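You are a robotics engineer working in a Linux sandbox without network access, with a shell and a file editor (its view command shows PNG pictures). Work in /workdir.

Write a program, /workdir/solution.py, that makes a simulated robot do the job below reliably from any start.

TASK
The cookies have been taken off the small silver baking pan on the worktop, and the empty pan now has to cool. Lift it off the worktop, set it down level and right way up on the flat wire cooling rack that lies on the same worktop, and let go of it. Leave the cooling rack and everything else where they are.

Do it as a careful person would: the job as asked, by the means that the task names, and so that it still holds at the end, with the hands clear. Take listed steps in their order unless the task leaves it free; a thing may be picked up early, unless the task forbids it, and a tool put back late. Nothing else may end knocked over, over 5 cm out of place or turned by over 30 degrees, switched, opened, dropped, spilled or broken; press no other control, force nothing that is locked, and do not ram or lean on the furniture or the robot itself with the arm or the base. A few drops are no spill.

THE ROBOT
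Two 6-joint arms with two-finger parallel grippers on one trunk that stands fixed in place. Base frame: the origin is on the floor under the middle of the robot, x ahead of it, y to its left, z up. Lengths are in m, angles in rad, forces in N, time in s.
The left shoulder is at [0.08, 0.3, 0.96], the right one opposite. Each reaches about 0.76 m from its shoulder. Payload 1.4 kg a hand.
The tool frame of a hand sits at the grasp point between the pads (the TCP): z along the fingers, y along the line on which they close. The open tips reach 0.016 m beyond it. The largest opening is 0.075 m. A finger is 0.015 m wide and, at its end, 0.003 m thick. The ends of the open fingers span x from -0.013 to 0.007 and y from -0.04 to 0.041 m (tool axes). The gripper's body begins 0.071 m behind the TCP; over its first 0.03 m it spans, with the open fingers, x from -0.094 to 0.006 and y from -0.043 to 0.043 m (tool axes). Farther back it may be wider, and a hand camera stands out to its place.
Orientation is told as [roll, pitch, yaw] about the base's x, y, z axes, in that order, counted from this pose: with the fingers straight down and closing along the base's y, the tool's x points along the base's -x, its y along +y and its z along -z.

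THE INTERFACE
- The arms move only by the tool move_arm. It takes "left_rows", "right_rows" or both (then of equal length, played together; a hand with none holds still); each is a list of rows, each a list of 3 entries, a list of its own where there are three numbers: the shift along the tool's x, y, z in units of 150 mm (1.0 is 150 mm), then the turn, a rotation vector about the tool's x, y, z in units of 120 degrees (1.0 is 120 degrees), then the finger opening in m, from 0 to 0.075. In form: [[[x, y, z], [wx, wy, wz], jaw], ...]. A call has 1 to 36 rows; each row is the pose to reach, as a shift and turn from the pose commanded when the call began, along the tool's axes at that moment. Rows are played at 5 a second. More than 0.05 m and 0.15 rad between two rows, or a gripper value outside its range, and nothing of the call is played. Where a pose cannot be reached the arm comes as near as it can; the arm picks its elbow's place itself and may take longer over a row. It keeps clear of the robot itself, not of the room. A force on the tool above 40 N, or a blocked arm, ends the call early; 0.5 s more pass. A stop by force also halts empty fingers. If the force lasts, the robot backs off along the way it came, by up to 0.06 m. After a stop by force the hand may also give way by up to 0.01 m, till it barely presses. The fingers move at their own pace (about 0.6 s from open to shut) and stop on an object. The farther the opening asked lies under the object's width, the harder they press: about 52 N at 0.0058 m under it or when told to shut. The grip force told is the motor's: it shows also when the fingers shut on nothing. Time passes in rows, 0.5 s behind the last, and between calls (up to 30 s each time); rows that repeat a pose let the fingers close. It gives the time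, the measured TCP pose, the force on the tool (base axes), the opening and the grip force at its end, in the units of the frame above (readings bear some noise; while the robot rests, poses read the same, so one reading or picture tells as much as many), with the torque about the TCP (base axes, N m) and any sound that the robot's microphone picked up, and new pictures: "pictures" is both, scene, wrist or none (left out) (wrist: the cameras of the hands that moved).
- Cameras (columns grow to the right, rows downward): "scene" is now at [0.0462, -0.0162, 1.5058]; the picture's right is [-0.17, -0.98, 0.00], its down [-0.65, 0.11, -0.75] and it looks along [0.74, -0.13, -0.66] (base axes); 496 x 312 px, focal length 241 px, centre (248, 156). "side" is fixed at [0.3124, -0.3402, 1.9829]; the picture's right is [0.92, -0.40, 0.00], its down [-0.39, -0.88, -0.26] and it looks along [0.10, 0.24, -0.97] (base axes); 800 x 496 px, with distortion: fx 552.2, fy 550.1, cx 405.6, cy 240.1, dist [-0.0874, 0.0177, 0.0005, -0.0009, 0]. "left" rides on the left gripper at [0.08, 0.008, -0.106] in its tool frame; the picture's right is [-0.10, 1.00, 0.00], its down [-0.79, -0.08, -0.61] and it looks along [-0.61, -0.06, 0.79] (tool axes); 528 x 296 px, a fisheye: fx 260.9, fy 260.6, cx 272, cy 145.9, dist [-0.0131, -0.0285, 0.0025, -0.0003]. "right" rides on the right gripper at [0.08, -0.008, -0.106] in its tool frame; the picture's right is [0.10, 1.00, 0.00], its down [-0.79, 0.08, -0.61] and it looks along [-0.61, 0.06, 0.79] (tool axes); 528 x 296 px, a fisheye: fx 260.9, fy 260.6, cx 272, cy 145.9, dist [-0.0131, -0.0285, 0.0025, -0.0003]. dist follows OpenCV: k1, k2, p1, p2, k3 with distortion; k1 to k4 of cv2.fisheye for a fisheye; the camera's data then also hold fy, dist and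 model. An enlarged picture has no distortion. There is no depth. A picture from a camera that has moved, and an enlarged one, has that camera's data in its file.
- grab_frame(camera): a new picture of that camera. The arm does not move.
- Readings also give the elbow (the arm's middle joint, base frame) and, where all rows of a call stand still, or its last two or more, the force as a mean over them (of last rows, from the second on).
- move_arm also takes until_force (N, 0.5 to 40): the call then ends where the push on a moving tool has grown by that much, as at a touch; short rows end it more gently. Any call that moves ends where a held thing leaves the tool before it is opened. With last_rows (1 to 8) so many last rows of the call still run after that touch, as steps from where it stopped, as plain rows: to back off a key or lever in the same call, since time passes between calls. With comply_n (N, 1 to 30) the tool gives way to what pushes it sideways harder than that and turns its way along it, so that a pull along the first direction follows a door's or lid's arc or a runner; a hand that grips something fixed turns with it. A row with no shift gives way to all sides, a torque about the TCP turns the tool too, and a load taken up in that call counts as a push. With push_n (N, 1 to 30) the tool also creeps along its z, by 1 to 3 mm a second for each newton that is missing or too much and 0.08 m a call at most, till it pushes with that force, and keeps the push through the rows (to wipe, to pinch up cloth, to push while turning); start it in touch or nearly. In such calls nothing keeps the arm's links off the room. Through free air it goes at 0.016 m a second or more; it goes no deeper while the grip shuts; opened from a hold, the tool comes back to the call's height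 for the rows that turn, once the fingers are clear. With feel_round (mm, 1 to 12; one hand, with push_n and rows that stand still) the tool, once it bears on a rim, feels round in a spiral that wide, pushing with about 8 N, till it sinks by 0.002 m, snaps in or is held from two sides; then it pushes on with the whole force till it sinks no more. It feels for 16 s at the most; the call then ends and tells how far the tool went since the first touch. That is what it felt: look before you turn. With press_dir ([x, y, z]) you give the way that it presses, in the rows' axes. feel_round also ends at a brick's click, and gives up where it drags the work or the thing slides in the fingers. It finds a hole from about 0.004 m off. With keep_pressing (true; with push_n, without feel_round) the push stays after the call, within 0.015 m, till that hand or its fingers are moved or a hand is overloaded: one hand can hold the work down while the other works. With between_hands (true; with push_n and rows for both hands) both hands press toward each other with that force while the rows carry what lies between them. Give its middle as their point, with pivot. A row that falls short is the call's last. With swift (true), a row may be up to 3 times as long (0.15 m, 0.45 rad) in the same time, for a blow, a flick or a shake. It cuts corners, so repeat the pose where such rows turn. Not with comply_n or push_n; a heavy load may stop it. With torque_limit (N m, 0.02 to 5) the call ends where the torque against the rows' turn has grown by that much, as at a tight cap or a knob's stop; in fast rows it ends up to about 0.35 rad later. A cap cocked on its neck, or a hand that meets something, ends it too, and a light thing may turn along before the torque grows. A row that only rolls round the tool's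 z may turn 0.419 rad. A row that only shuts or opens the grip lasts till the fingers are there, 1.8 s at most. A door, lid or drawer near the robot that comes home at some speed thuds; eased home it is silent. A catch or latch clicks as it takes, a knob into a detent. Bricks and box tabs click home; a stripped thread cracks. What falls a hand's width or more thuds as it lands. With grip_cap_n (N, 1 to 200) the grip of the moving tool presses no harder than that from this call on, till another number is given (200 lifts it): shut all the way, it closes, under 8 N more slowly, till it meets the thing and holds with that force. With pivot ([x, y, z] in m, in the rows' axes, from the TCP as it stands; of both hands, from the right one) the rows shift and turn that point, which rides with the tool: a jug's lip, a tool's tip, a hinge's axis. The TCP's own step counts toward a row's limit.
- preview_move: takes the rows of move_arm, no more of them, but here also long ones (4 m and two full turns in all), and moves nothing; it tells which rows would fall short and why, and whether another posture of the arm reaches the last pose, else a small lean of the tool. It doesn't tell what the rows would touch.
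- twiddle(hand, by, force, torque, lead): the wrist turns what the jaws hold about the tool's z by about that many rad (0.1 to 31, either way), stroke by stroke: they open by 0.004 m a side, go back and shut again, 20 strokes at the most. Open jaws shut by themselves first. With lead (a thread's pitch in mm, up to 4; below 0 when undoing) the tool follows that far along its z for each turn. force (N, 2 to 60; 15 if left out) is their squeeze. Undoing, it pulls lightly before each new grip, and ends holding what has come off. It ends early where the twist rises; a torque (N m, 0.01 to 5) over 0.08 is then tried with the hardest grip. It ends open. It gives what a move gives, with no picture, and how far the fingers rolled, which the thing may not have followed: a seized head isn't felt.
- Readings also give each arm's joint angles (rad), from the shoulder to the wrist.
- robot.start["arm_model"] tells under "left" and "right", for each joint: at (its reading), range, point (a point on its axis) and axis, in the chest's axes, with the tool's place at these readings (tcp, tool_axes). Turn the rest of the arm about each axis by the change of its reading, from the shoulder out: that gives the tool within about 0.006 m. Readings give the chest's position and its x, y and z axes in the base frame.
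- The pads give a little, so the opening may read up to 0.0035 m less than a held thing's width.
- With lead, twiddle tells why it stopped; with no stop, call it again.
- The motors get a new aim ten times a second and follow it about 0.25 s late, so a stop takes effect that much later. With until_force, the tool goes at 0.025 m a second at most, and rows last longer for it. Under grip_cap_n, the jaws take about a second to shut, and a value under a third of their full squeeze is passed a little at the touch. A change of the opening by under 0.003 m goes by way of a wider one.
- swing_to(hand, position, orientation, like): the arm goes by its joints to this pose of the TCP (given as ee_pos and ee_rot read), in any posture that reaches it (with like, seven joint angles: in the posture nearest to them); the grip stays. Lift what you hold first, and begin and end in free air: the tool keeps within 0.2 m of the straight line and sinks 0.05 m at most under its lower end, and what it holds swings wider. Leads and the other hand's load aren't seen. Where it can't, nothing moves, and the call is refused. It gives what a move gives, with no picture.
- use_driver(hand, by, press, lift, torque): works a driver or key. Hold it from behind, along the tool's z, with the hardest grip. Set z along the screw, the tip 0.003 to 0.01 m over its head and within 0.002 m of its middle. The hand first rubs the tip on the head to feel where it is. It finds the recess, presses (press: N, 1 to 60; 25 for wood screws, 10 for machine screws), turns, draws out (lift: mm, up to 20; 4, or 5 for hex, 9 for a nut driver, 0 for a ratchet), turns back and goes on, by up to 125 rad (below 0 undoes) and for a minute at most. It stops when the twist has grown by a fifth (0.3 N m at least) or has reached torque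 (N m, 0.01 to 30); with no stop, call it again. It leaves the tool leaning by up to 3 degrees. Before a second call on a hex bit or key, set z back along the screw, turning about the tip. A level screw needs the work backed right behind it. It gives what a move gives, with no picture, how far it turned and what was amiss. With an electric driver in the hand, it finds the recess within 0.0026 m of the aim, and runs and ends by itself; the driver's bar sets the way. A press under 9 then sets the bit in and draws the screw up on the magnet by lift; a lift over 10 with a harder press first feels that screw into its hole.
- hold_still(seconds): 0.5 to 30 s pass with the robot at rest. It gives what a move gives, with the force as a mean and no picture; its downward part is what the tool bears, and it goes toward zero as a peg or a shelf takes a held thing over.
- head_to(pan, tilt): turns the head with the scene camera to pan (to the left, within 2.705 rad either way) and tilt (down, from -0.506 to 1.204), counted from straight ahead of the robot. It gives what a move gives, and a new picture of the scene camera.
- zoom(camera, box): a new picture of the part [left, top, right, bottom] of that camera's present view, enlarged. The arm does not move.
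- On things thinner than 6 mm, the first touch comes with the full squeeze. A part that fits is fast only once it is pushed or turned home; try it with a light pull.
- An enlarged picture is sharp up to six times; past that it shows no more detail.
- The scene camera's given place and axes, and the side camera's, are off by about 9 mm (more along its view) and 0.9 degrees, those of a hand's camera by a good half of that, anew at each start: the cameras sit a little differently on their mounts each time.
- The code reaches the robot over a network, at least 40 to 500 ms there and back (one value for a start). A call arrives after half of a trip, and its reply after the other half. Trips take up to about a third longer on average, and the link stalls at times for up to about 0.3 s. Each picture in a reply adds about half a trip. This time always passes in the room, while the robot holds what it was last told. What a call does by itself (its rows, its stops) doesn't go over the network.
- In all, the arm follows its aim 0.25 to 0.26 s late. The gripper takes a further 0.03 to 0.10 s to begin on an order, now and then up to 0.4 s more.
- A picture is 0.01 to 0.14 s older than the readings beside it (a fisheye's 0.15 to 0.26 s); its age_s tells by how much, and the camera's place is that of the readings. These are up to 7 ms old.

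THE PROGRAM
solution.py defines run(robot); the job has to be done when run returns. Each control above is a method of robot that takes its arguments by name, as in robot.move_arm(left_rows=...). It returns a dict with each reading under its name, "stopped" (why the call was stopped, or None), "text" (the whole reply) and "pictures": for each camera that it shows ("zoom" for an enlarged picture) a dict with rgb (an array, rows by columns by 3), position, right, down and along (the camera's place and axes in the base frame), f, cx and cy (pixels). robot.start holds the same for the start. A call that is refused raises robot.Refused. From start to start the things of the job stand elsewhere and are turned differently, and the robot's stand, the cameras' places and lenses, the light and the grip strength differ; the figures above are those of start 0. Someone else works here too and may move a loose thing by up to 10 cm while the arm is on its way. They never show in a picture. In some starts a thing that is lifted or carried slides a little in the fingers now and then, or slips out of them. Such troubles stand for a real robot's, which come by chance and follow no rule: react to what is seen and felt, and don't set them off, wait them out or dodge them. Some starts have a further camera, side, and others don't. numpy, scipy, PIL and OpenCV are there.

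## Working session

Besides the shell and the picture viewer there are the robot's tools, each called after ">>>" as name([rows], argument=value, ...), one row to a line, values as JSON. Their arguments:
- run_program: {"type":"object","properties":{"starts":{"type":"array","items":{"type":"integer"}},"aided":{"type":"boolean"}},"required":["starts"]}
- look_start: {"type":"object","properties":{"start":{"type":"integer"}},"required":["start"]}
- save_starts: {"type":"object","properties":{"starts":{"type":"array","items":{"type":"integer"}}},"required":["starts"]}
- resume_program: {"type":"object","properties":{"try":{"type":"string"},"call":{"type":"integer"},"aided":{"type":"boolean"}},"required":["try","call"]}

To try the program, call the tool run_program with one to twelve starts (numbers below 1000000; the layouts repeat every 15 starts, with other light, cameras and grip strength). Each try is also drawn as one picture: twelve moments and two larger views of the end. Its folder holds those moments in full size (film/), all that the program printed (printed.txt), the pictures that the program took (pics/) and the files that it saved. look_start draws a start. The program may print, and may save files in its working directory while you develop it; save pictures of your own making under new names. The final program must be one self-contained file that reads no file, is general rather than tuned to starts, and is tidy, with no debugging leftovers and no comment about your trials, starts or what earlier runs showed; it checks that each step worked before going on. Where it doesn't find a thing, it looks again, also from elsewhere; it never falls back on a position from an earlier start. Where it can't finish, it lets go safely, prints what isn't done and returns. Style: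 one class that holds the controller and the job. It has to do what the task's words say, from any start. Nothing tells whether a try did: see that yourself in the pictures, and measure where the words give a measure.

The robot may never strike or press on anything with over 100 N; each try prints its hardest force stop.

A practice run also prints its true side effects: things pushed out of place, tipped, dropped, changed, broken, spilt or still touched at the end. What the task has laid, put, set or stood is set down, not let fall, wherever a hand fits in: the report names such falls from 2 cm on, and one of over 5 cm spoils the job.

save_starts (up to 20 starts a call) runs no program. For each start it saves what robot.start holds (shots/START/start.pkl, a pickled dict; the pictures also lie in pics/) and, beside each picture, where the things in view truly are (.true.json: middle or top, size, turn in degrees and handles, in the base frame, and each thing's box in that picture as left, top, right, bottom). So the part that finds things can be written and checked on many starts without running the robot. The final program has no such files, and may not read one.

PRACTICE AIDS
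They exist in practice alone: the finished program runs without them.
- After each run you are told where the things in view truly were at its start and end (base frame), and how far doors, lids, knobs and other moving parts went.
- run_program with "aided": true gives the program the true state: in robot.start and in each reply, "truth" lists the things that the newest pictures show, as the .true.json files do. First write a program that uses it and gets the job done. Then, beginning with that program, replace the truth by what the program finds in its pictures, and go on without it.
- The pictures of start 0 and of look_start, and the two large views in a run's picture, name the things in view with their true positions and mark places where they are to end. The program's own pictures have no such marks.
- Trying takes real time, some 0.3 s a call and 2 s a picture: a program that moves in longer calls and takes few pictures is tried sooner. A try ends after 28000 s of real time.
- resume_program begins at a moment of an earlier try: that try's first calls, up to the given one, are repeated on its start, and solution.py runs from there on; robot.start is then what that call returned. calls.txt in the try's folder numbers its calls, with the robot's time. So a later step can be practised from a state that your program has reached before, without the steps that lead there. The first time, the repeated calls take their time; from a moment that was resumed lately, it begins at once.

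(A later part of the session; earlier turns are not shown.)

View /workdir/pics/m0.png

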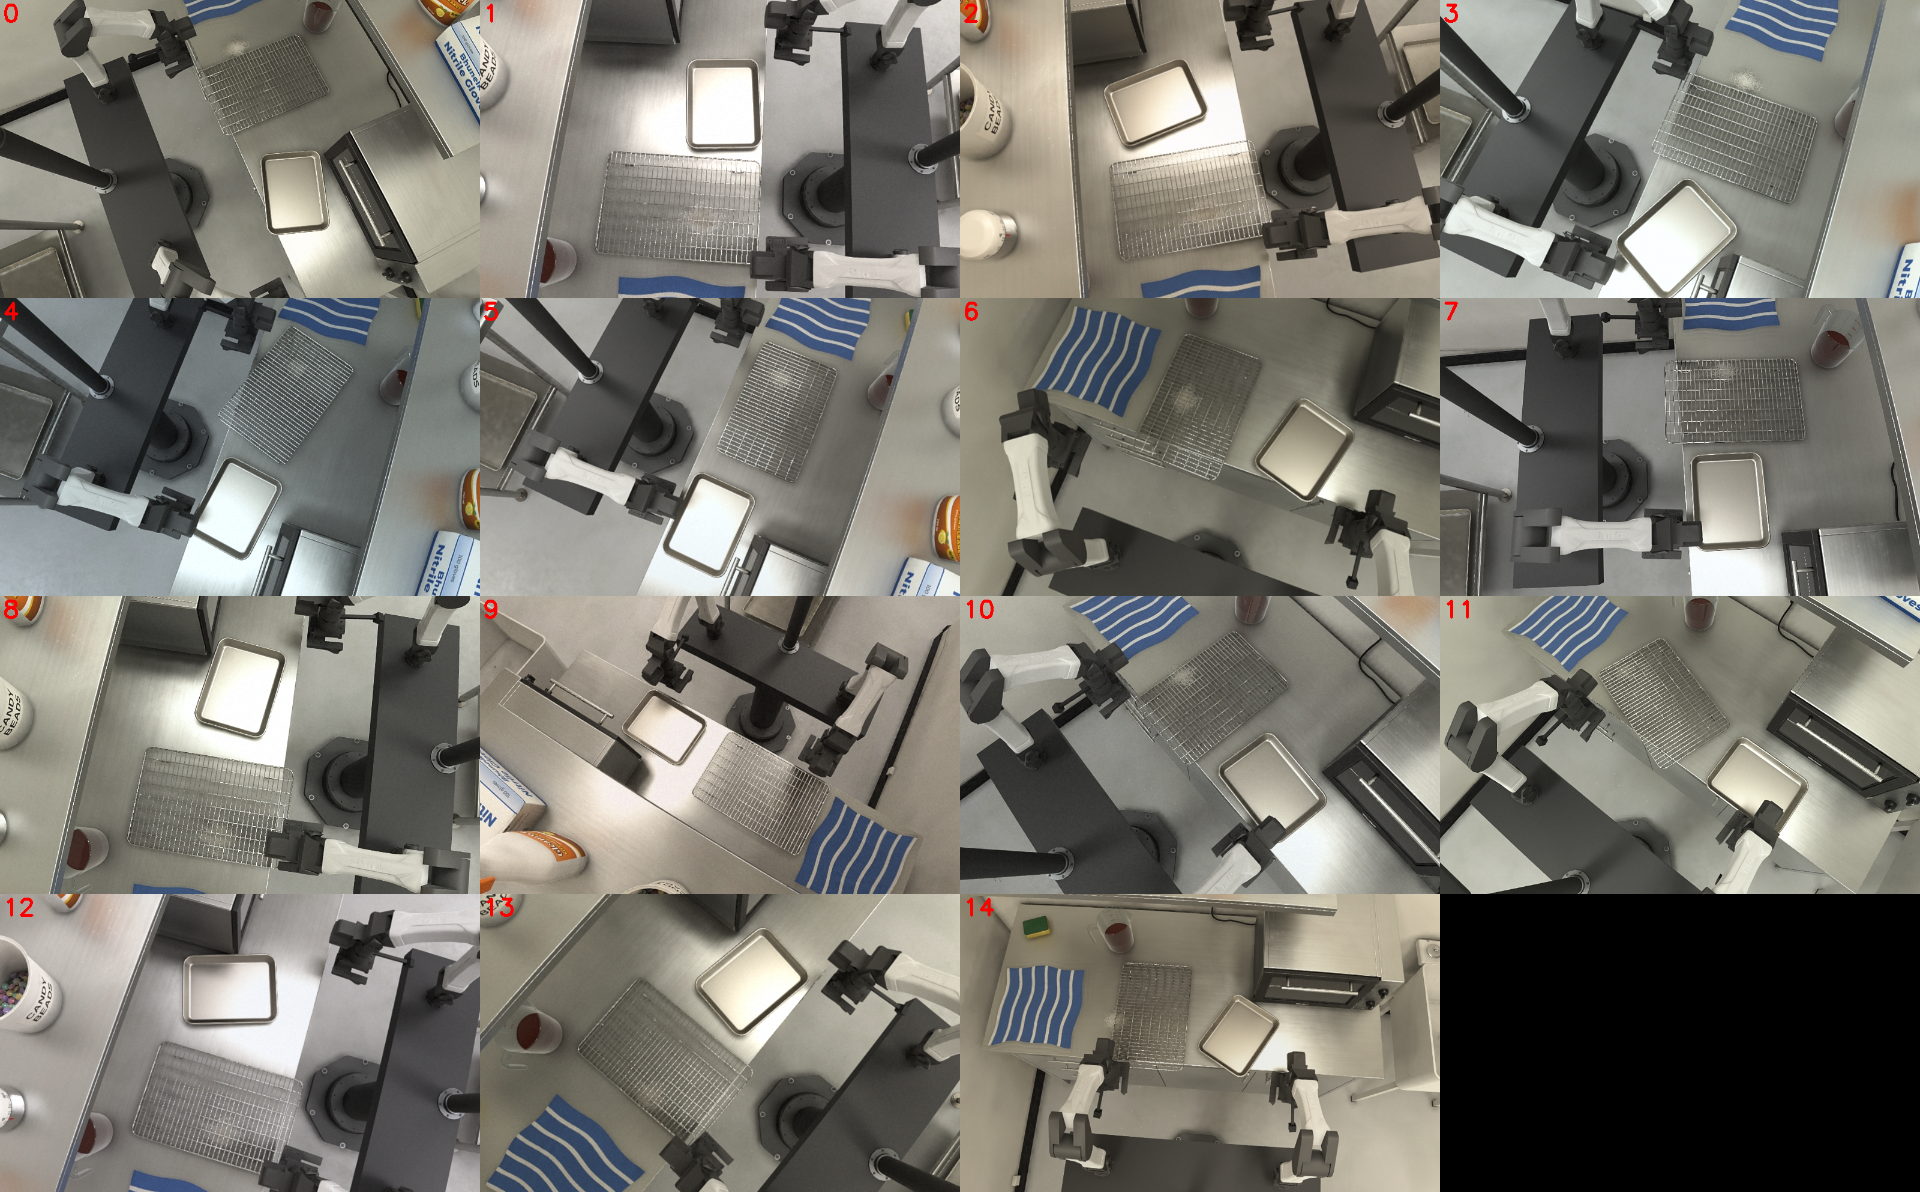

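View /workdir/pics/z.png

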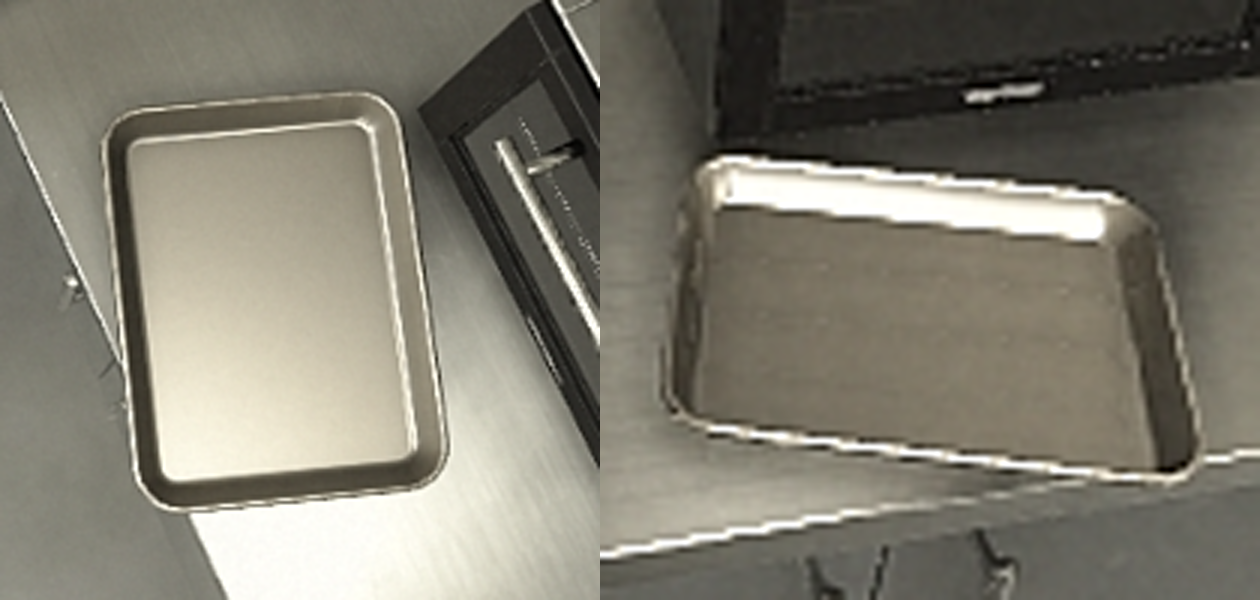

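```bash
cd /workdir; mkdir -p dev; cat > dev/base.py <<'EOF'
import numpy as np, cv2, pickle, time
from scipy.spatial.transform import Rotation as Rot
DOWN = np.diag([-1.0, 1.0, -1.0])
def rv(v): return Rot.from_rotvec(v).as_matrix()
def pose_of(r, hand):
    return np.array(r[hand+'_ee_pos'], float), Rot.from_euler('xyz', r[hand+'_ee_rot']).as_matrix() @ DOWN
class Dev:
    def __init__(s, robot):
        s.robot=robot; s.r=robot.start; s.log=[]
    def keep(s, tag, r):
        s.log.append((tag, r)); 
        if 'left_ee_pos' in r: s.r=r
        return r
    def show(s, tag, hand):
        r=s.r
        print(tag, 't',r['time_s'], r[hand+'_ee_pos'], r[hand+'_ee_rot'], 'F',r[hand+'_force'],'M',r[hand+'_moment'],'gap',r[hand+'_finger_gap'],'gf',r[hand+'_grip_force'],'q',r[hand+'_joint angles'], r['stopped'])
    def move(s, hand, p, R, jaw, step=0.03, astep=0.12, tag='move', hold=0, **kw):
        p0,R0=pose_of(s.r,hand)
        d=R0.T@(np.array(p)-p0); w=Rot.from_matrix(R0.T@R).as_rotvec()
        n=int(max(1,np.ceil(np.linalg.norm(d)/step),np.ceil(np.linalg.norm(w)/astep)))
        rows=[[(d*(i/n)/0.15).tolist(),(w*(i/n)/np.radians(120)).tolist(),jaw] for i in range(1,n+1)]
        rows+= [rows[-1]]*hold
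        r=s.keep(tag,s.robot.move_arm(**{hand+'_rows':rows},**kw)); s.show(tag,hand); return r
    def rel(s, hand, dp, jaw, n=1, tag='rel', hold=0, **kw):
        p0,R0=pose_of(s.r,hand)
        d=R0.T@np.array(dp,float)
        rows=[[(d*(i/n)/0.15).tolist(),[0,0,0],jaw] for i in range(1,n+1)]
        rows+= [rows[-1]]*hold
        r=s.keep(tag,s.robot.move_arm(**{hand+'_rows':rows},**kw)); s.show(tag,hand); return r
    def save(s):
        pickle.dump(s.log,open('log.pkl','wb'))
def thing(r,name):
    t=r['truth']
    if isinstance(t,dict): t=t['things']
    for o in t:
        if o['name']==name and 'centre' in o: return o
EOF
cat dev/base.py > solution.py; cat >> solution.py <<'EOF'
def run(robot):
    s=Dev(robot)
    print(robot.start['truth'])
    pan=thing(robot.start,'small baking pan')
    b=pan['box']
    r=s.keep('zoom',robot.zoom(camera='scene',box=[b[0]-10,b[1]-10,b[2]+10,b[3]+10]))
    print(r.keys(), r['text'], {k:{a:(v.shape if a=='rgb' else v) for a,v in p.items()} for k,p in r['pictures'].items()})
    r=s.keep('zoom',robot.zoom(camera='scene',box=[120,120,280,260]))
    print({k:{a:(v.shape if a=='rgb' else v) for a,v in p.items()} for k,p in r['pictures'].items()})
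    hand='right'
    p,R=pose_of(s.r,hand)
    s.move(hand,p+[0,0,0.15],R,0.075)
    yaw=np.radians(pan['yaw']); c=np.array(pan['centre'])
    ns=[np.array([np.cos(yaw+k*np.pi/2),np.sin(yaw+k*np.pi/2),0]) for k in range(4)]
    k=int(np.argmin([n[0] for n in ns])); n=ns[k]; half=0.13 if k%2==0 else 0.1
    a=np.radians(30)
    z=-(n*np.sin(a)+np.array([0,0,1])*np.cos(a))
    y=n*np.cos(a)-np.array([0,0,1])*np.sin(a)
    R=np.column_stack([np.cross(y,z),y,z])
    g=c+n*(half-0.004); g[2]=0.935
    s.move(hand,g-z*0.12,R,0.075,pictures='both')
    r=s.move(hand,g-z*0.05,R,0.03,pictures='both')
    print(r['text'])
    r=s.keep('zoom',robot.zoom(camera='right',box=[150,40,400,240]))
    print({k:{a:(v.shape if a=='rgb' else v) for a,v in p.items()} for k,p in r['pictures'].items()})
    r=s.move(hand,g-z*0.05,R,0.0,hold=3,pictures='wrist')
    r=s.keep('head',robot.head_to(pan=0.0,tilt=0.85))
    print(r['text'])
    print(robot.preview_move(right_rows=[[[0,0,1],[0,0,0],0.03]]))
    s.save()
EOF
```

```text
(no output)
```

>>> run_program(starts=[0], aided=true)

```text
start 0: the program crashed; ended at 0 s after 0 calls; force stops 0; side effects: none; picture: runs/002_start0/film.png
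truly, at the start (base frame, m): small baking pan middle [0.521, -0.295, 0.922], turned 71.0 degrees; cooling rack top [0.59, 0.09, 0.928], turned 0.0 degrees; cooling rack middle [0.59, 0.09, 0.919], turned 0.0 degrees; dish cloth middle [0.602, 0.558, 0.911], its own corners [[0.433, 0.717, 0.911], [0.444, 0.412, 0.912], [0.752, 0.411, 0.911], [0.741, 0.715, 0.911]], 100% lying open; top supply cupboard drawer middle [0.663, 0.428, 0.787], slid to 0.0 (shut 0.0, open 0.475); mini oven timer dial middle [0.653, -0.622, 1.004], turned to -0.0 degrees (shut 0.0, open 270.0); right supply cupboard cupboard door middle [0.465, -0.475, 0.515], turned to 0.0 degrees (shut 0.0, open 94.0); mini oven temperature dial middle [0.653, -0.622, 1.102], turned to -0.0 degrees (shut 0.0, open 270.0)
truly, at the end (base frame, m): small baking pan middle [0.521, -0.295, 0.922], turned 71.0 degrees; cooling rack top [0.59, 0.09, 0.928], turned 0.0 degrees; cooling rack middle [0.59, 0.09, 0.919], turned 0.0 degrees; dish cloth middle [0.602, 0.558, 0.911], its own corners [[0.433, 0.717, 0.911], [0.444, 0.412, 0.912], [0.752, 0.411, 0.911], [0.741, 0.715, 0.911]], 100% lying open; top supply cupboard drawer middle [0.663, 0.428, 0.787], slid to 0.0 (shut 0.0, open 0.475); mini oven timer dial middle [0.653, -0.622, 1.004], turned to -0.0 degrees (shut 0.0, open 270.0); right supply cupboard cupboard door middle [0.465, -0.475, 0.515], turned to 0.0 degrees (shut 0.0, open 94.0); mini oven temperature dial middle [0.653, -0.622, 1.102], turned to -0.0 degrees (shut 0.0, open 270.0)
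truly, parts that move: top supply cupboard drawer slides from 0 (shut) to 475 (open) mm: 0 at the start, 0 to 0 on the way, 0 at the end; mini oven timer dial turns from 0 (shut) to 270 (open) degrees: -0 at the start, -0 to -0 on the way, -0 at the end; right supply cupboard cupboard door turns from 0 (shut) to 94 (open) degrees: 0 at the start, 0 to 0 on the way, 0 at the end; mini oven temperature dial turns from 0 (shut) to 270 (open) degrees: -0 at the start, -0 to -0 on the way, -0 at the end
[{'name': 'small baking pan', 'centre': [0.521, -0.295, 0.922], 'size': [0.26, 0.2, 0.025], 'yaw': 71.0, 'tilt': 0, 'foot_top_z': [0.91, 0.935]}, {'name': 'cooling rack', 'top': [0.59, 0.09, 0.928], 'size': [0.38, 0.24], 'yaw': 0.0}, {'name': 'cooling rack', 'centre': [0.59, 0.09, 0.919], 'size': [0.4, 0.26, 0.018], 'yaw': 0.0, 'tilt': 0, 'foot_top_z': [0.91, 0.928]}, {'name': 'dish cloth', 'centre': [0.602, 0.558, 0.911], 'corners': [[0.741, 0.715, 0.911], [0.433, 0.717, 0.911], [0.444, 0.412, 0.912], [0.752, 0.411, 0.911]], 'top_z': 0.914, 'own_corners': [[0.433, 0.717, 0.911], [0.444, 0.412, 0.912], [0.752, 0.411, 0.911], [0.741, 0.715, 0.911]], 'lies_open': 1.0}, {'name': 'top supply cupboard drawer', 'centre': [0.663, 0.428, 0.787], 'handles': [[0.418, 0.428, 0.805]], 'moves': 'slides', 'axis': [-1.0, 0.0, 0.0], 'now': 0.0, 'shut_open': [0.0, 0.475]}, {'name': 'mini oven timer dial', 'centre': [0.653, -0.622, 1.004], 'handles': [[0.654, -0.622, 1.004]], 'moves': 'turns', 'axis': [1.0, 0.0, 0.0], 'pivot': [0.663, -0.622, 1.004], 'now': -0.0, 'shut_open': [0.0, 270.0]}, {'name': 'right supply cupboard cupboard door', 'centre': [0.465, -0.475, 0.515], 'handles': [[0.418, -0.318, 0.756]], 'moves': 'turns', 'axis': [0.0, 0.0, 1.0], 'pivot': [0.456, -0.678, 0.514], 'now': 0.0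, 'shut_open': [0.0, 94.0]}, {'name': 'mini oven temperature dial', 'centre': [0.653, -0.622, 1.102], 'handles': [[0.654, -0.622, 1.102]], 'moves': 'turns', 'axis': [1.0, 0.0, 0.0], 'pivot': [0.663, -0.622, 1.102], 'now': -0.0, 'shut_open': [0.0, 270.0]}]
Traceback (most recent call last):
  File "solution.py", line 41, in run
    b=pan['box']
      ~~~^^^^^^^
KeyError: 'box'
```

```bash
cd /workdir; sed -i "s/b=pan\['box'\]/b=[265,156,356,211]/; /print(robot.start\['truth'\])/d" solution.py
```

```text
(no output)
```

>>> run_program(starts=[0], aided=true)

```text
start 0: the program ran to its end; ended at 10 s after 9 calls; force stops 0; side effects: none; picture: runs/003_start0/film.png
truly, at the start (base frame, m): small baking pan middle [0.521, -0.295, 0.922], turned 71.0 degrees; cooling rack top [0.59, 0.09, 0.928], turned 0.0 degrees; cooling rack middle [0.59, 0.09, 0.919], turned 0.0 degrees; dish cloth middle [0.602, 0.558, 0.911], its own corners [[0.433, 0.717, 0.911], [0.444, 0.412, 0.912], [0.752, 0.411, 0.911], [0.741, 0.715, 0.911]], 100% lying open; top supply cupboard drawer middle [0.663, 0.428, 0.787], slid to 0.0 (shut 0.0, open 0.475); mini oven timer dial middle [0.653, -0.622, 1.004], turned to -0.0 degrees (shut 0.0, open 270.0); right supply cupboard cupboard door middle [0.465, -0.475, 0.515], turned to 0.0 degrees (shut 0.0, open 94.0); mini oven temperature dial middle [0.653, -0.622, 1.102], turned to -0.0 degrees (shut 0.0, open 270.0)
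truly, at the end (base frame, m): small baking pan middle [0.545, -0.223, 0.922], turned 71.0 degrees; cooling rack top [0.59, 0.09, 0.928], turned 0.0 degrees; mini oven door middle [0.667, -0.401, 1.053], turned to -0.0 degrees (shut 0.0, open 88.0); cooling rack middle [0.59, 0.09, 0.919], turned 0.0 degrees; dish cloth middle [0.602, 0.558, 0.911], its own corners [[0.433, 0.717, 0.911], [0.444, 0.412, 0.912], [0.752, 0.411, 0.911], [0.741, 0.715, 0.911]], 100% lying open; top supply cupboard drawer middle [0.663, 0.428, 0.787], slid to 0.0 (shut 0.0, open 0.475); mini oven timer dial middle [0.653, -0.622, 1.004], turned to -0.0 degrees (shut 0.0, open 270.0)
truly, parts that move: top supply cupboard drawer slides from 0 (shut) to 475 (open) mm: 0 at the start, 0 to 0 on the way, 0 at the end; mini oven timer dial turns from 0 (shut) to 270 (open) degrees: -0 at the start, -0 to -0 on the way, -0 at the end; right supply cupboard cupboard door turns from 0 (shut) to 94 (open) degrees: 0 at the start, 0 to 0 on the way, 0 at the end; mini oven temperature dial turns from 0 (shut) to 270 (open) degrees: -0 at the start, -0 to -0 on the way, -0 at the end; mini oven door turns from 0 (shut) to 88 (open) degrees: -0 at the start, -0 to -0 on the way, -0 at the end
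ray([-0.8365,  0.19  , -0.514 ]), 'down': array([-0.1052,  0.8648,  0.4909]), 'along': array([ 0.5377,  0.4648, -0.7034]), 'f': 470.3, 'cx': 256.2, 'cy': 278.1, 'age_s': 0.244, 'rgb': (528, 528, 3)}}
move t 7.9 [0.4076, -0.2558, 0.9783] [-0.525, 0.004, 1.239] F [0.2, 0.7, 1.7] M [-0.08, 0.0, -0.03] gap 0.0 gf 39.6 q [0.38, 0.023, 0.0, 1.923, 0.785, 1.908, -0.93] None
time_s: 9.3
left_ee_pos: [0.303, 0.3003, 0.8898]
left_ee_rot: [0.007, 0.008, -0.012]
left_force: [-0.5, -0.4, 0.8]
left_moment: [0.04, 0.0, -0.02]
left_finger_gap: 0.075
left_grip_force: 0.0
left_joint angles: [0.005, 0.131, 0.0, 2.054, 0.965, 1.578, -0.005]
left_elbow: [0.1139, 0.2998, 1.2222]
right_ee_pos: [0.4076, -0.2559, 0.9782]
right_ee_rot: [-0.524, 0.004, 1.239]
right_force: [0.3, 1.1, 1.8]
right_moment: [-0.04, 0.03, -0.04]
right_finger_gap: 0.0
right_grip_force: 40.7
right_joint angles: [0.38, 0.023, 0.0, 1.923, 0.785, 1.908, -0.93]
right_elbow: [0.084, -0.2899, 1.224]
chest position: [0.0001, 0.0002, 0.96]
chest axes: [[1.0, 0.0, 0.0], [0.0, 1.0, 0.0], [0.0, 0.0, 1.0]]
head pan, tilt: [0.002, 0.848]
{'stopped': None, 'text': 'every row is in reach', 'every row is in reach': '', 'truth': [{'name': 'small baking pan', 'centre': [0.545, -0.223, 0.922], 'size': [0.26, 0.2, 0.025], 'yaw': 71.0, 'tilt': 0, 'foot_top_z': [0.91, 0.935]}, {'name': 'cooling rack', 'top': [0.59, 0.09, 0.928], 'size': [0.38, 0.24], 'yaw': 0.0}, {'name': 'mini oven door', 'centre': [0.667, -0.401, 1.053], 'handles': [[0.623, -0.398, 1.148]], 'moves': 'turns', 'axis': [0.0, -1.0, 0.0], 'pivot': [0.667, -0.44, 0.932], 'now': -0.0, 'shut_open': [0.0, 88.0]}, {'name': 'cooling rack', 'centre': [0.59, 0.09, 0.919], 'size': [0.4, 0.26, 0.018], 'yaw': 0.0, 'tilt': 0, 'foot_top_z': [0.91, 0.928]}, {'name': 'dish cloth', 'centre': [0.602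, 0.558, 0.911], 'corners': [[0.741, 0.715, 0.911], [0.433, 0.717, 0.911], [0.444, 0.412, 0.912], [0.752, 0.411, 0.911]], 'top_z': 0.914, 'own_corners': [[0.433, 0.717, 0.911], [0.444, 0.412, 0.912], [0.752, 0.411, 0.911], [0.741, 0.715, 0.911]], 'lies_open': 1.0}, {'name': 'top supply cupboard drawer', 'centre': [0.663, 0.428, 0.787], 'handles': [[0.418, 0.428, 0.805]], 'moves': 'slides', 'axis': [-1.0, 0.0, 0.0], 'now': 0.0, 'shut_open': [0.0, 0.475]}, {'name': 'mini oven timer dial', 'centre': [0.653, -0.622, 1.004], 'handles': [[0.654, -0.622, 1.004]], 'moves': 'turns', 'axis': [1.0, 0.0, 0.0], 'pivot': [0.663, -0.622, 1.004], 'now': -0.0, 'shut_open': [0.0, 270.0]}], 'pictures': {}}
```

```bash
cd /workdir; ls -R runs/003_start0; cat runs/003_start0/calls.txt | cut -c1-200; grep -v truth runs/003_start0/printed.txt | cut -c1-420 | head -12; python3 -c "
import cv2,glob,numpy as np
fs=sorted(glob.glob('runs/003_start0/pics/*.png'))
for f in fs: print(f,cv2.imread(f).shape)
"
cat > dev/mont.py <<'EOF'
import sys,cv2,numpy as np
def mont(ims,out,cols=3,w=620,labels=None):
    ims=[cv2.imread(i) if isinstance(i,str) else i for i in ims]
    ims=[cv2.cvtColor(i,cv2.COLOR_GRAY2BGR) if i.ndim==2 else i for i in ims]
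    ims=[cv2.resize(i,(w,int(i.shape[0]*w/i.shape[1])),interpolation=cv2.INTER_AREA if i.shape[1]>w else cv2.INTER_CUBIC) for i in ims]
    if labels:
        for i,l in zip(ims,labels): cv2.putText(i,str(l),(4,16),0,0.5,(0,0,255),1,cv2.LINE_AA)
    rows=[]
    for k in range(0,len(ims),cols):
        r=ims[k:k+cols]; h=max(i.shape[0] for i in r)
        r=[np.pad(i,((0,h-i.shape[0]),(0,0),(0,0))) for i in r]
        r=np.hstack(r); rows.append(np.pad(r,((0,0),(0,w*cols-r.shape[1]),(0,0))))
    cv2.imwrite(out,np.vstack(rows))
if __name__=='__main__':
    fs=sys.argv[4:]
    mont(fs,sys.argv[1],int(sys.argv[2]),int(sys.argv[3]),[f.split('/')[1][-10:]+' '+f.split('/')[-1] for f in fs])
EOF
python3 dev/mont.py pics/m0.png 3 600 $(ls runs/003_start0/pics/*.png | grep -v -e 000_ -e side)
```

```text
runs/003_start0:
calls.txt
film
film.png
log.pkl
pics
printed.txt
solution.py

runs/003_start0/film:
00_0s.png
01_0s.png
02_5s.png
03_5s.png
04_5s.png
05_6s.png
06_6s.png
07_9s.png
08_9s.png
09_9s.png
10_10s.png
11_10s.png

runs/003_start0/pics:
000_left.json
000_left.png
000_right.json
000_right.png
000_scene.json
000_scene.png
000_side.json
000_side.png
001_zoom.json
001_zoom.png
002_zoom.json
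002_zoom.png
004_right.json
004_right.png
004_scene.json
004_scene.png
005_right.json
005_right.png
005_scene.json
005_scene.png
006_zoom.json
006_zoom.png
007_right.json
007_right.png
008_scene.json
008_scene.png
1 0.1 s zoom
2 0.2 s zoom
3 1.9 s move_arm
4 4.9 s move_arm
5 6.3 s move_arm
6 6.5 s zoom
7 7.9 s move_arm
8 9.3 s head_to
9 9.5 s preview_move
{'zoom': {'position': array([ 0.0462, -0.0162,  1.5058]), 'right': array([-0.1725, -0.985 ,  0.    ]), 'down': array([-0.651 ,  0.114 , -0.7505]), 'along': array([ 0.7392, -0.1295, -0.6609]), 'f': 537.6, 'cx': 355.0, 'cy': 80.2, 'age_s': 0.126, 'rgb': (312, 496, 3)}}
move t 1.9 [0.2824, -0.568, 1.0121] [-0.005, -0.009, -0.005] F [-0.1, 0.4, -0.7] M [-0.02, -0.05, -0.02] gap 0.075 gf 0.0 q [-0.789, 0.426, 0.0, 1.176, 1.529, 1.569, -0.784] None
move t 4.9 [0.3695, -0.2442, 1.0355] [-0.517, 0.003, 1.239] F [-3.0, -3.7, -2.5] M [0.06, 0.07, -0.02] gap 0.075 gf 0.0 q [0.469, -0.084, 0.0, 1.792, 1.058, 1.936, -0.841] None
move t 6.3 [0.408, -0.2562, 0.9853] [-0.543, -0.009, 1.237] F [-0.7, 2.2, 2.7] M [-0.04, 0.08, -0.08] gap 0.0298 gf 0.0 q [0.38, 0.003, 0.0, 1.922, 0.784, 1.909, -0.93] None
time_s: 6.3
left_ee_pos: [0.303, 0.3003, 0.8898]
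left_ee_rot: [0.007, 0.008, -0.012]
left_force: [0.2, 0.1, 0.1]
left_moment: [-0.01, 0.0, -0.01]
left_finger_gap: 0.075
left_grip_force: 0.1
left_joint angles: [0.005, 0.131, 0.0, 2.054, 0.965, 1.578, -0.005]
runs/003_start0/pics/000_left.png (296, 528, 3)
runs/003_start0/pics/000_right.png (296, 528, 3)
runs/003_start0/pics/000_scene.png (312, 496, 3)
runs/003_start0/pics/000_side.png (496, 800, 3)
runs/003_start0/pics/001_zoom.png (312, 496, 3)
runs/003_start0/pics/002_zoom.png (312, 496, 3)
runs/003_start0/pics/004_right.png (296, 528, 3)
runs/003_start0/pics/004_scene.png (312, 496, 3)
runs/003_start0/pics/005_right.png (296, 528, 3)
runs/003_start0/pics/005_scene.png (312, 496, 3)
runs/003_start0/pics/006_zoom.png (528, 528, 3)
runs/003_start0/pics/007_right.png (296, 528, 3)
runs/003_start0/pics/008_scene.png (312, 496, 3)
```

View /workdir/pics/m0.png

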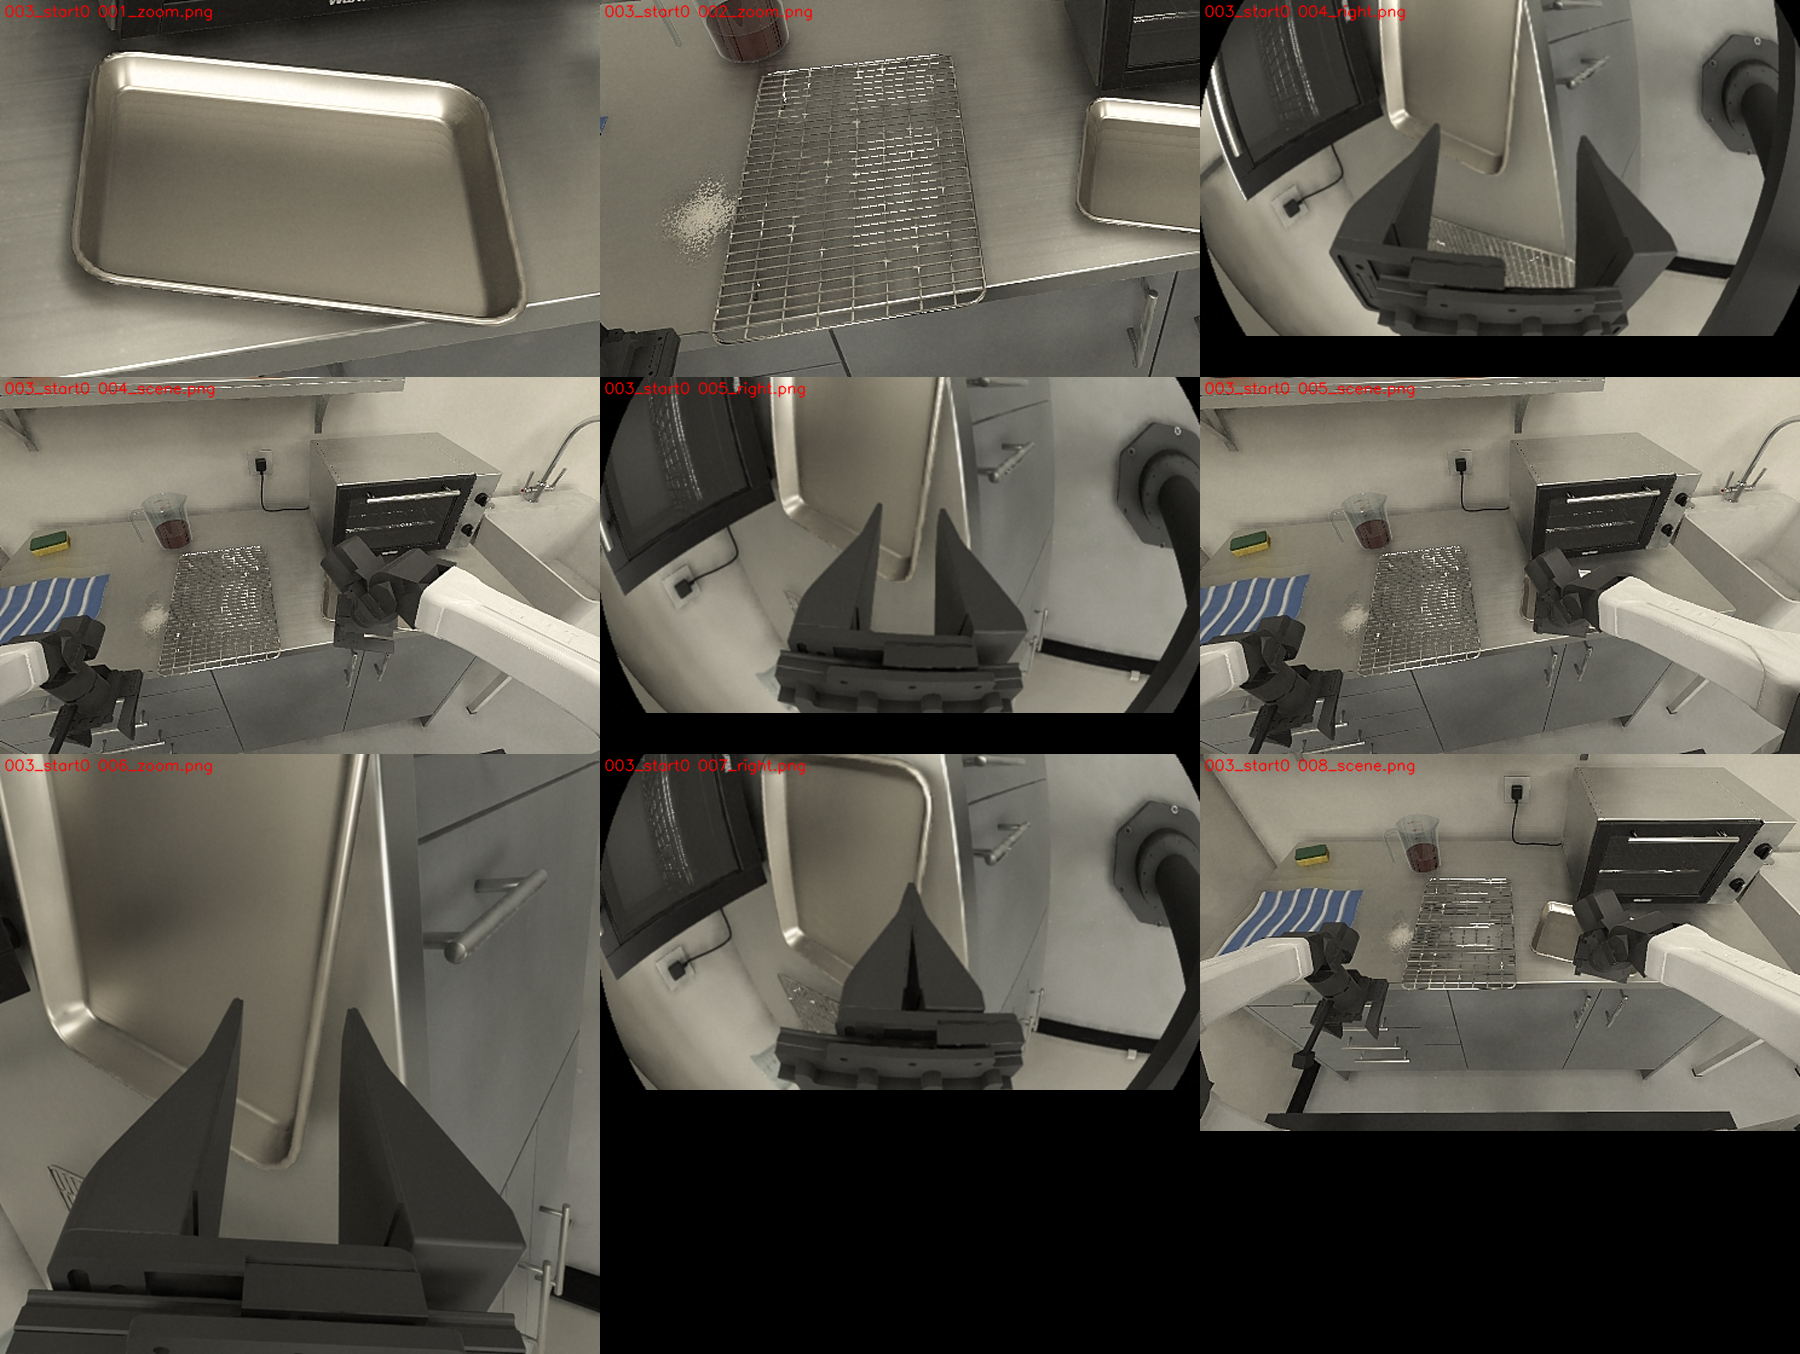

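```bash
cd /workdir
cat > dev/cam.py <<'EOF'
import numpy as np, cv2
def project(pic,P):
    d=np.asarray(P)-pic['position']
    x,y,z=d@pic['right'],d@pic['down'],d@pic['along']
    m=pic.get('model')
    if m=='fisheye':
        r=np.hypot(x,y)+1e-12; t=np.arctan2(r,z); k=pic['dist']
        s=t*(1+k[0]*t**2+k[1]*t**4+k[2]*t**6+k[3]*t**8)/r
        a,b=x*s,y*s
    else:
        a,b=x/z,y/z
        if m=='radial':
            k1,k2,p1,p2,k3=pic['dist']; r2=a*a+b*b; s=1+k1*r2+k2*r2**2+k3*r2**3
            a,b=a*s+2*p1*a*b+p2*(r2+2*a*a),b*s+p1*(r2+2*b*b)+2*p2*a*b
    return np.stack([pic['f']*a+pic['cx'],pic.get('fy',pic['f'])*b+pic['cy']],-1)
def rect(pic,c,yaw,z,hx,hy,res):
    u,v=np.meshgrid(np.arange(-hx,hx,res),np.arange(-hy,hy,res))
    P=np.stack([c[0]+u*np.cos(yaw)-v*np.sin(yaw),c[1]+u*np.sin(yaw)+v*np.cos(yaw),u*0+z],-1)
    uv=project(pic,P).astype(np.float32)
    return cv2.remap(pic['rgb'],uv[...,0],uv[...,1],cv2.INTER_CUBIC)
EOF
cat dev/base.py > solution.py; cat dev/cam.py >> solution.py; cat >> solution.py <<'EOF'
def run(robot):
    s=Dev(robot)
    pan=thing(robot.start,'small baking pan'); c=np.array(pan['centre']); yaw=np.radians(pan['yaw'])
    s.keep('start',robot.start)
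    def zoom(cam,P,half):
        uv=project(robot.start['pictures'][cam],np.array(P))
        s.keep('zoom',robot.zoom(camera=cam,box=[int(uv[0]-half*1.6),int(uv[1]-half),int(uv[0]+half*1.6),int(uv[1]+half)]))
    zoom('side',c,80)
    ex=np.array([np.cos(yaw),np.sin(yaw),0]);ey=np.array([-np.sin(yaw),np.cos(yaw),0])
    for a in (-1,1):
        for b in (-1,1):
            zoom('side',c+a*0.1*ex+b*0.08*ey,40)
    zoom('scene',c,32)
    rack=thing(robot.start,'cooling rack')
    zoom('side',rack['centre'],110)
    hand='right'
    p,R=pose_of(s.r,hand)
    # profile views of the pan with the wrist camera, low and level
    s.move(hand,[0.33,-0.2,0.90],rv([0,-0.75,0])@DOWN,0.075,pictures='wrist')
    s.keep('zoom',robot.zoom(camera='right',box=[130,40,400,260]))
    s.move(hand,[0.33,-0.2,0.85],rv([0,-0.6,0])@DOWN,0.075,pictures='wrist')
    s.keep('zoom',robot.zoom(camera='right',box=[130,40,400,260]))
    s.keep('zoom',robot.zoom(camera='side',box=[0,0,800,496]))
    s.save()
EOF
```

```text
(no output)
```

>>> run_program(starts=[13], aided=true)

```text
start 13: the program ran to its end; ended at 4 s after 12 calls; force stops 0; side effects: none; picture: runs/004_start13/film.png
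truly, at the start (base frame, m): small baking pan middle [0.549, -0.145, 0.922], turned 80.0 degrees; cooling rack top [0.59, 0.163, 0.928], turned 0.0 degrees; cooling rack middle [0.59, 0.163, 0.919], turned 0.0 degrees; top supply cupboard drawer middle [0.663, 0.428, 0.787], slid to 0.0 (shut 0.0, open 0.475); dish cloth middle [0.602, 0.558, 0.911], its own corners [[0.433, 0.717, 0.911], [0.444, 0.412, 0.912], [0.752, 0.411, 0.911], [0.741, 0.715, 0.911]], 100% lying open; mini oven door middle [0.667, -0.401, 1.053], turned to -0.0 degrees (shut 0.0, open 88.0); right supply cupboard cupboard door middle [0.465, -0.475, 0.515], turned to 0.0 degrees (shut 0.0, open 94.0); second supply cupboard drawer middle [0.663, 0.428, 0.641], slid to 0.0 (shut 0.0, open 0.475)
truly, at the end (base frame, m): small baking pan middle [0.549, -0.145, 0.922], turned 80.0 degrees; cooling rack top [0.59, 0.163, 0.928], turned 0.0 degrees; cooling rack middle [0.59, 0.163, 0.919], turned 0.0 degrees; left supply cupboard cupboard door middle [0.465, -0.068, 0.515], turned to 0.0 degrees (shut 0.0, open 94.0); top supply cupboard drawer middle [0.663, 0.428, 0.787], slid to 0.0 (shut 0.0, open 0.475); dish cloth middle [0.602, 0.558, 0.911], its own corners [[0.433, 0.717, 0.911], [0.444, 0.412, 0.912], [0.752, 0.411, 0.911], [0.741, 0.715, 0.911]], 100% lying open; mini oven door middle [0.667, -0.401, 1.053], turned to -0.0 degrees (shut 0.0, open 88.0); second supply cupboard drawer middle [0.663, 0.428, 0.641], slid to 0.0 (shut 0.0, open 0.475)
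truly, parts that move: top supply cupboard drawer slides from 0 (shut) to 475 (open) mm: 0 at the start, 0 to 0 on the way, 0 at the end; mini oven door turns from 0 (shut) to 88 (open) degrees: -0 at the start, -0 to -0 on the way, -0 at the end; right supply cupboard cupboard door turns from 0 (shut) to 94 (open) degrees: 0 at the start, 0 to 0 on the way, 0 at the end; second supply cupboard drawer slides from 0 (shut) to 475 (open) mm: 0 at the start, 0 to 0 on the way, 0 at the end; left supply cupboard cupboard door turns from 0 (shut) to 94 (open) degrees: 0 at the start, 0 to 0 on the way, 0 at the end
move t 2.7 [0.3307, -0.1995, 0.9007] [0.0, -0.742, 0.004] F [3.5, -0.1, -0.8] M [0.01, 0.01, 0.09] gap 0.075 gf 0.1 q [0.483, -0.318, 0.0, 2.539, 0.237, 1.887, 0.365] None
move t 3.9 [0.33, -0.1998, 0.8517] [-0.002, -0.616, -0.002] F [-1.3, -0.1, 1.0] M [-0.07, 0.05, 0.01] gap 0.075 gf 0.1 q [0.447, -0.122, 0.0, 2.553, 0.143, 1.826, 0.375] None
```

```bash
cd /workdir; ls runs/004_start13/pics/*.png; python3 dev/mont.py pics/m0.png 3 620 runs/004_start13/pics/{001,002,005,006,007,011}_zoom.png
```

```text
runs/004_start13/pics/000_left.png
runs/004_start13/pics/000_right.png
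runs/004_start13/pics/000_scene.png
runs/004_start13/pics/000_side.png
runs/004_start13/pics/001_zoom.png
runs/004_start13/pics/002_zoom.png
runs/004_start13/pics/003_zoom.png
runs/004_start13/pics/004_zoom.png
runs/004_start13/pics/005_zoom.png
runs/004_start13/pics/006_zoom.png
runs/004_start13/pics/007_zoom.png
runs/004_start13/pics/008_right.png
runs/004_start13/pics/009_zoom.png
runs/004_start13/pics/010_right.png
runs/004_start13/pics/011_zoom.png
runs/004_start13/pics/012_zoom.png
```

View /workdir/pics/m0.png

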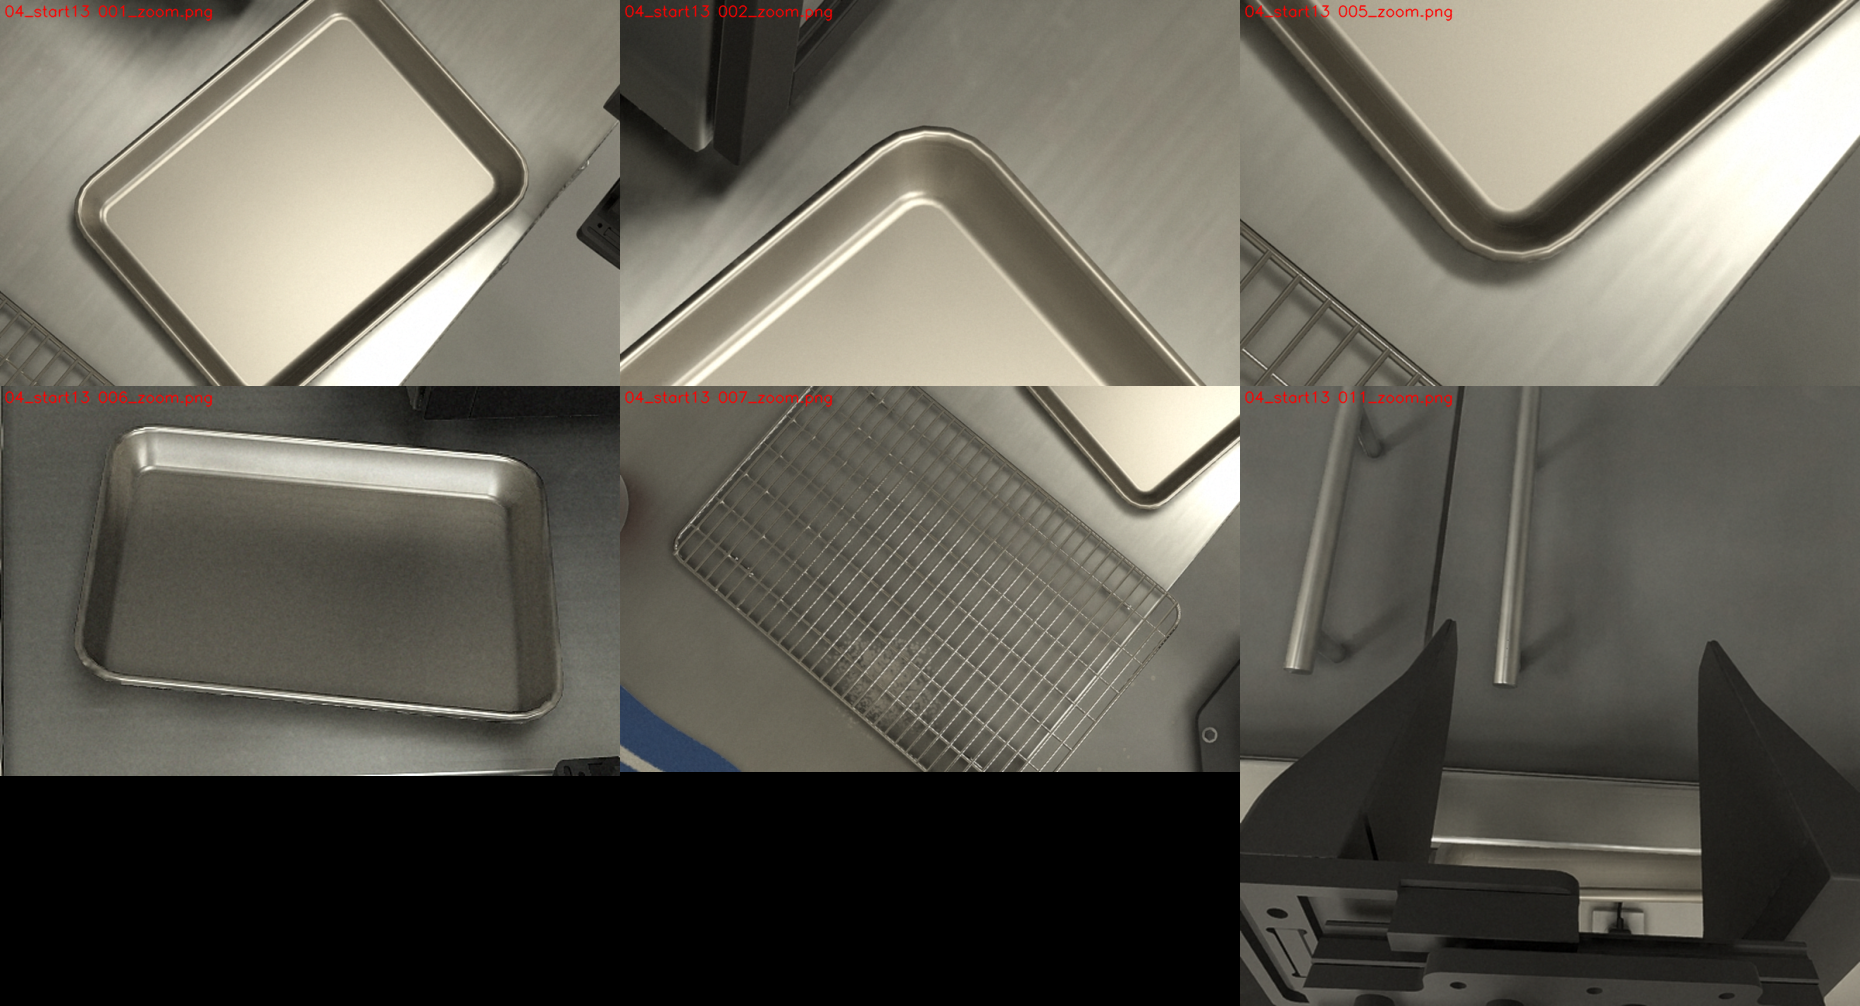

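```bash
cd /workdir; cat > dev/geo.py <<'EOF'
import sys; sys.path.insert(0,'dev')
from cam import *; import pickle
from PIL import Image
L=pickle.load(open('runs/004_start13/log.pkl','rb'))
pic=L[1][1]['pictures']['zoom']
c=[0.549,-0.145]; yaw=np.radians(80)
a=rect(pic,c,yaw,0.9335,0.16,0.13,0.0004)
print(a.shape, pic['position'])
g=a.mean(2)
px=g[250:400].mean(0); py=g[:,300:500].mean(1)
def ext(p,h):
    d=np.gradient(p)
    return [(round(i*0.4-h,1),round(d[i],1)) for i in range(1,len(d)-1) if abs(d[i])>2.5 and abs(d[i])>=abs(d[i-1]) and abs(d[i])>abs(d[i+1])]
print([(float(a),float(b)) for a,b in ext(px,160)]);print([(float(a),float(b)) for a,b in ext(py,130)])
b=rect(L[7][1]['pictures']['zoom'],[0.59,0.163],0,0.927,0.24,0.195,0.0006)
cv2.imwrite('pics/z.png',np.hstack([a,b[:650,:800]])[...,::-1])
EOF
python3 dev/geo.py
```

```text
(650, 800, 3) [0.4389 0.1154 1.9012]
[(-124.8, -19.6), (-122.8, 43.8), (-122.0, -51.3), (-120.0, -5.2), (-98.8, 24.5), (-97.2, -10.4), (117.2, 11.2), (118.4, -25.9), (130.0, 7.5), (131.2, 40.1), (132.4, -40.9), (134.8, -12.1), (137.6, 2.6), (143.6, 8.0)]
[(-104.8, 4.9), (-103.6, -58.6), (-101.6, 68.4), (-100.4, -33.4), (-98.8, -34.6), (-85.6, 2.9), (-84.0, 27.5), (-82.8, -13.0), (-81.2, 25.8), (-78.8, -28.6), (78.0, -31.7), (83.6, 3.8), (84.8, -3.9), (91.2, 10.1), (92.8, 62.8), (94.0, -30.4), (95.6, -47.9), (96.4, 43.9), (99.2, 8.8), (122.0, -4.2), (124.8, -3.9), (127.2, -3.9), (129.2, -3.9)]
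```

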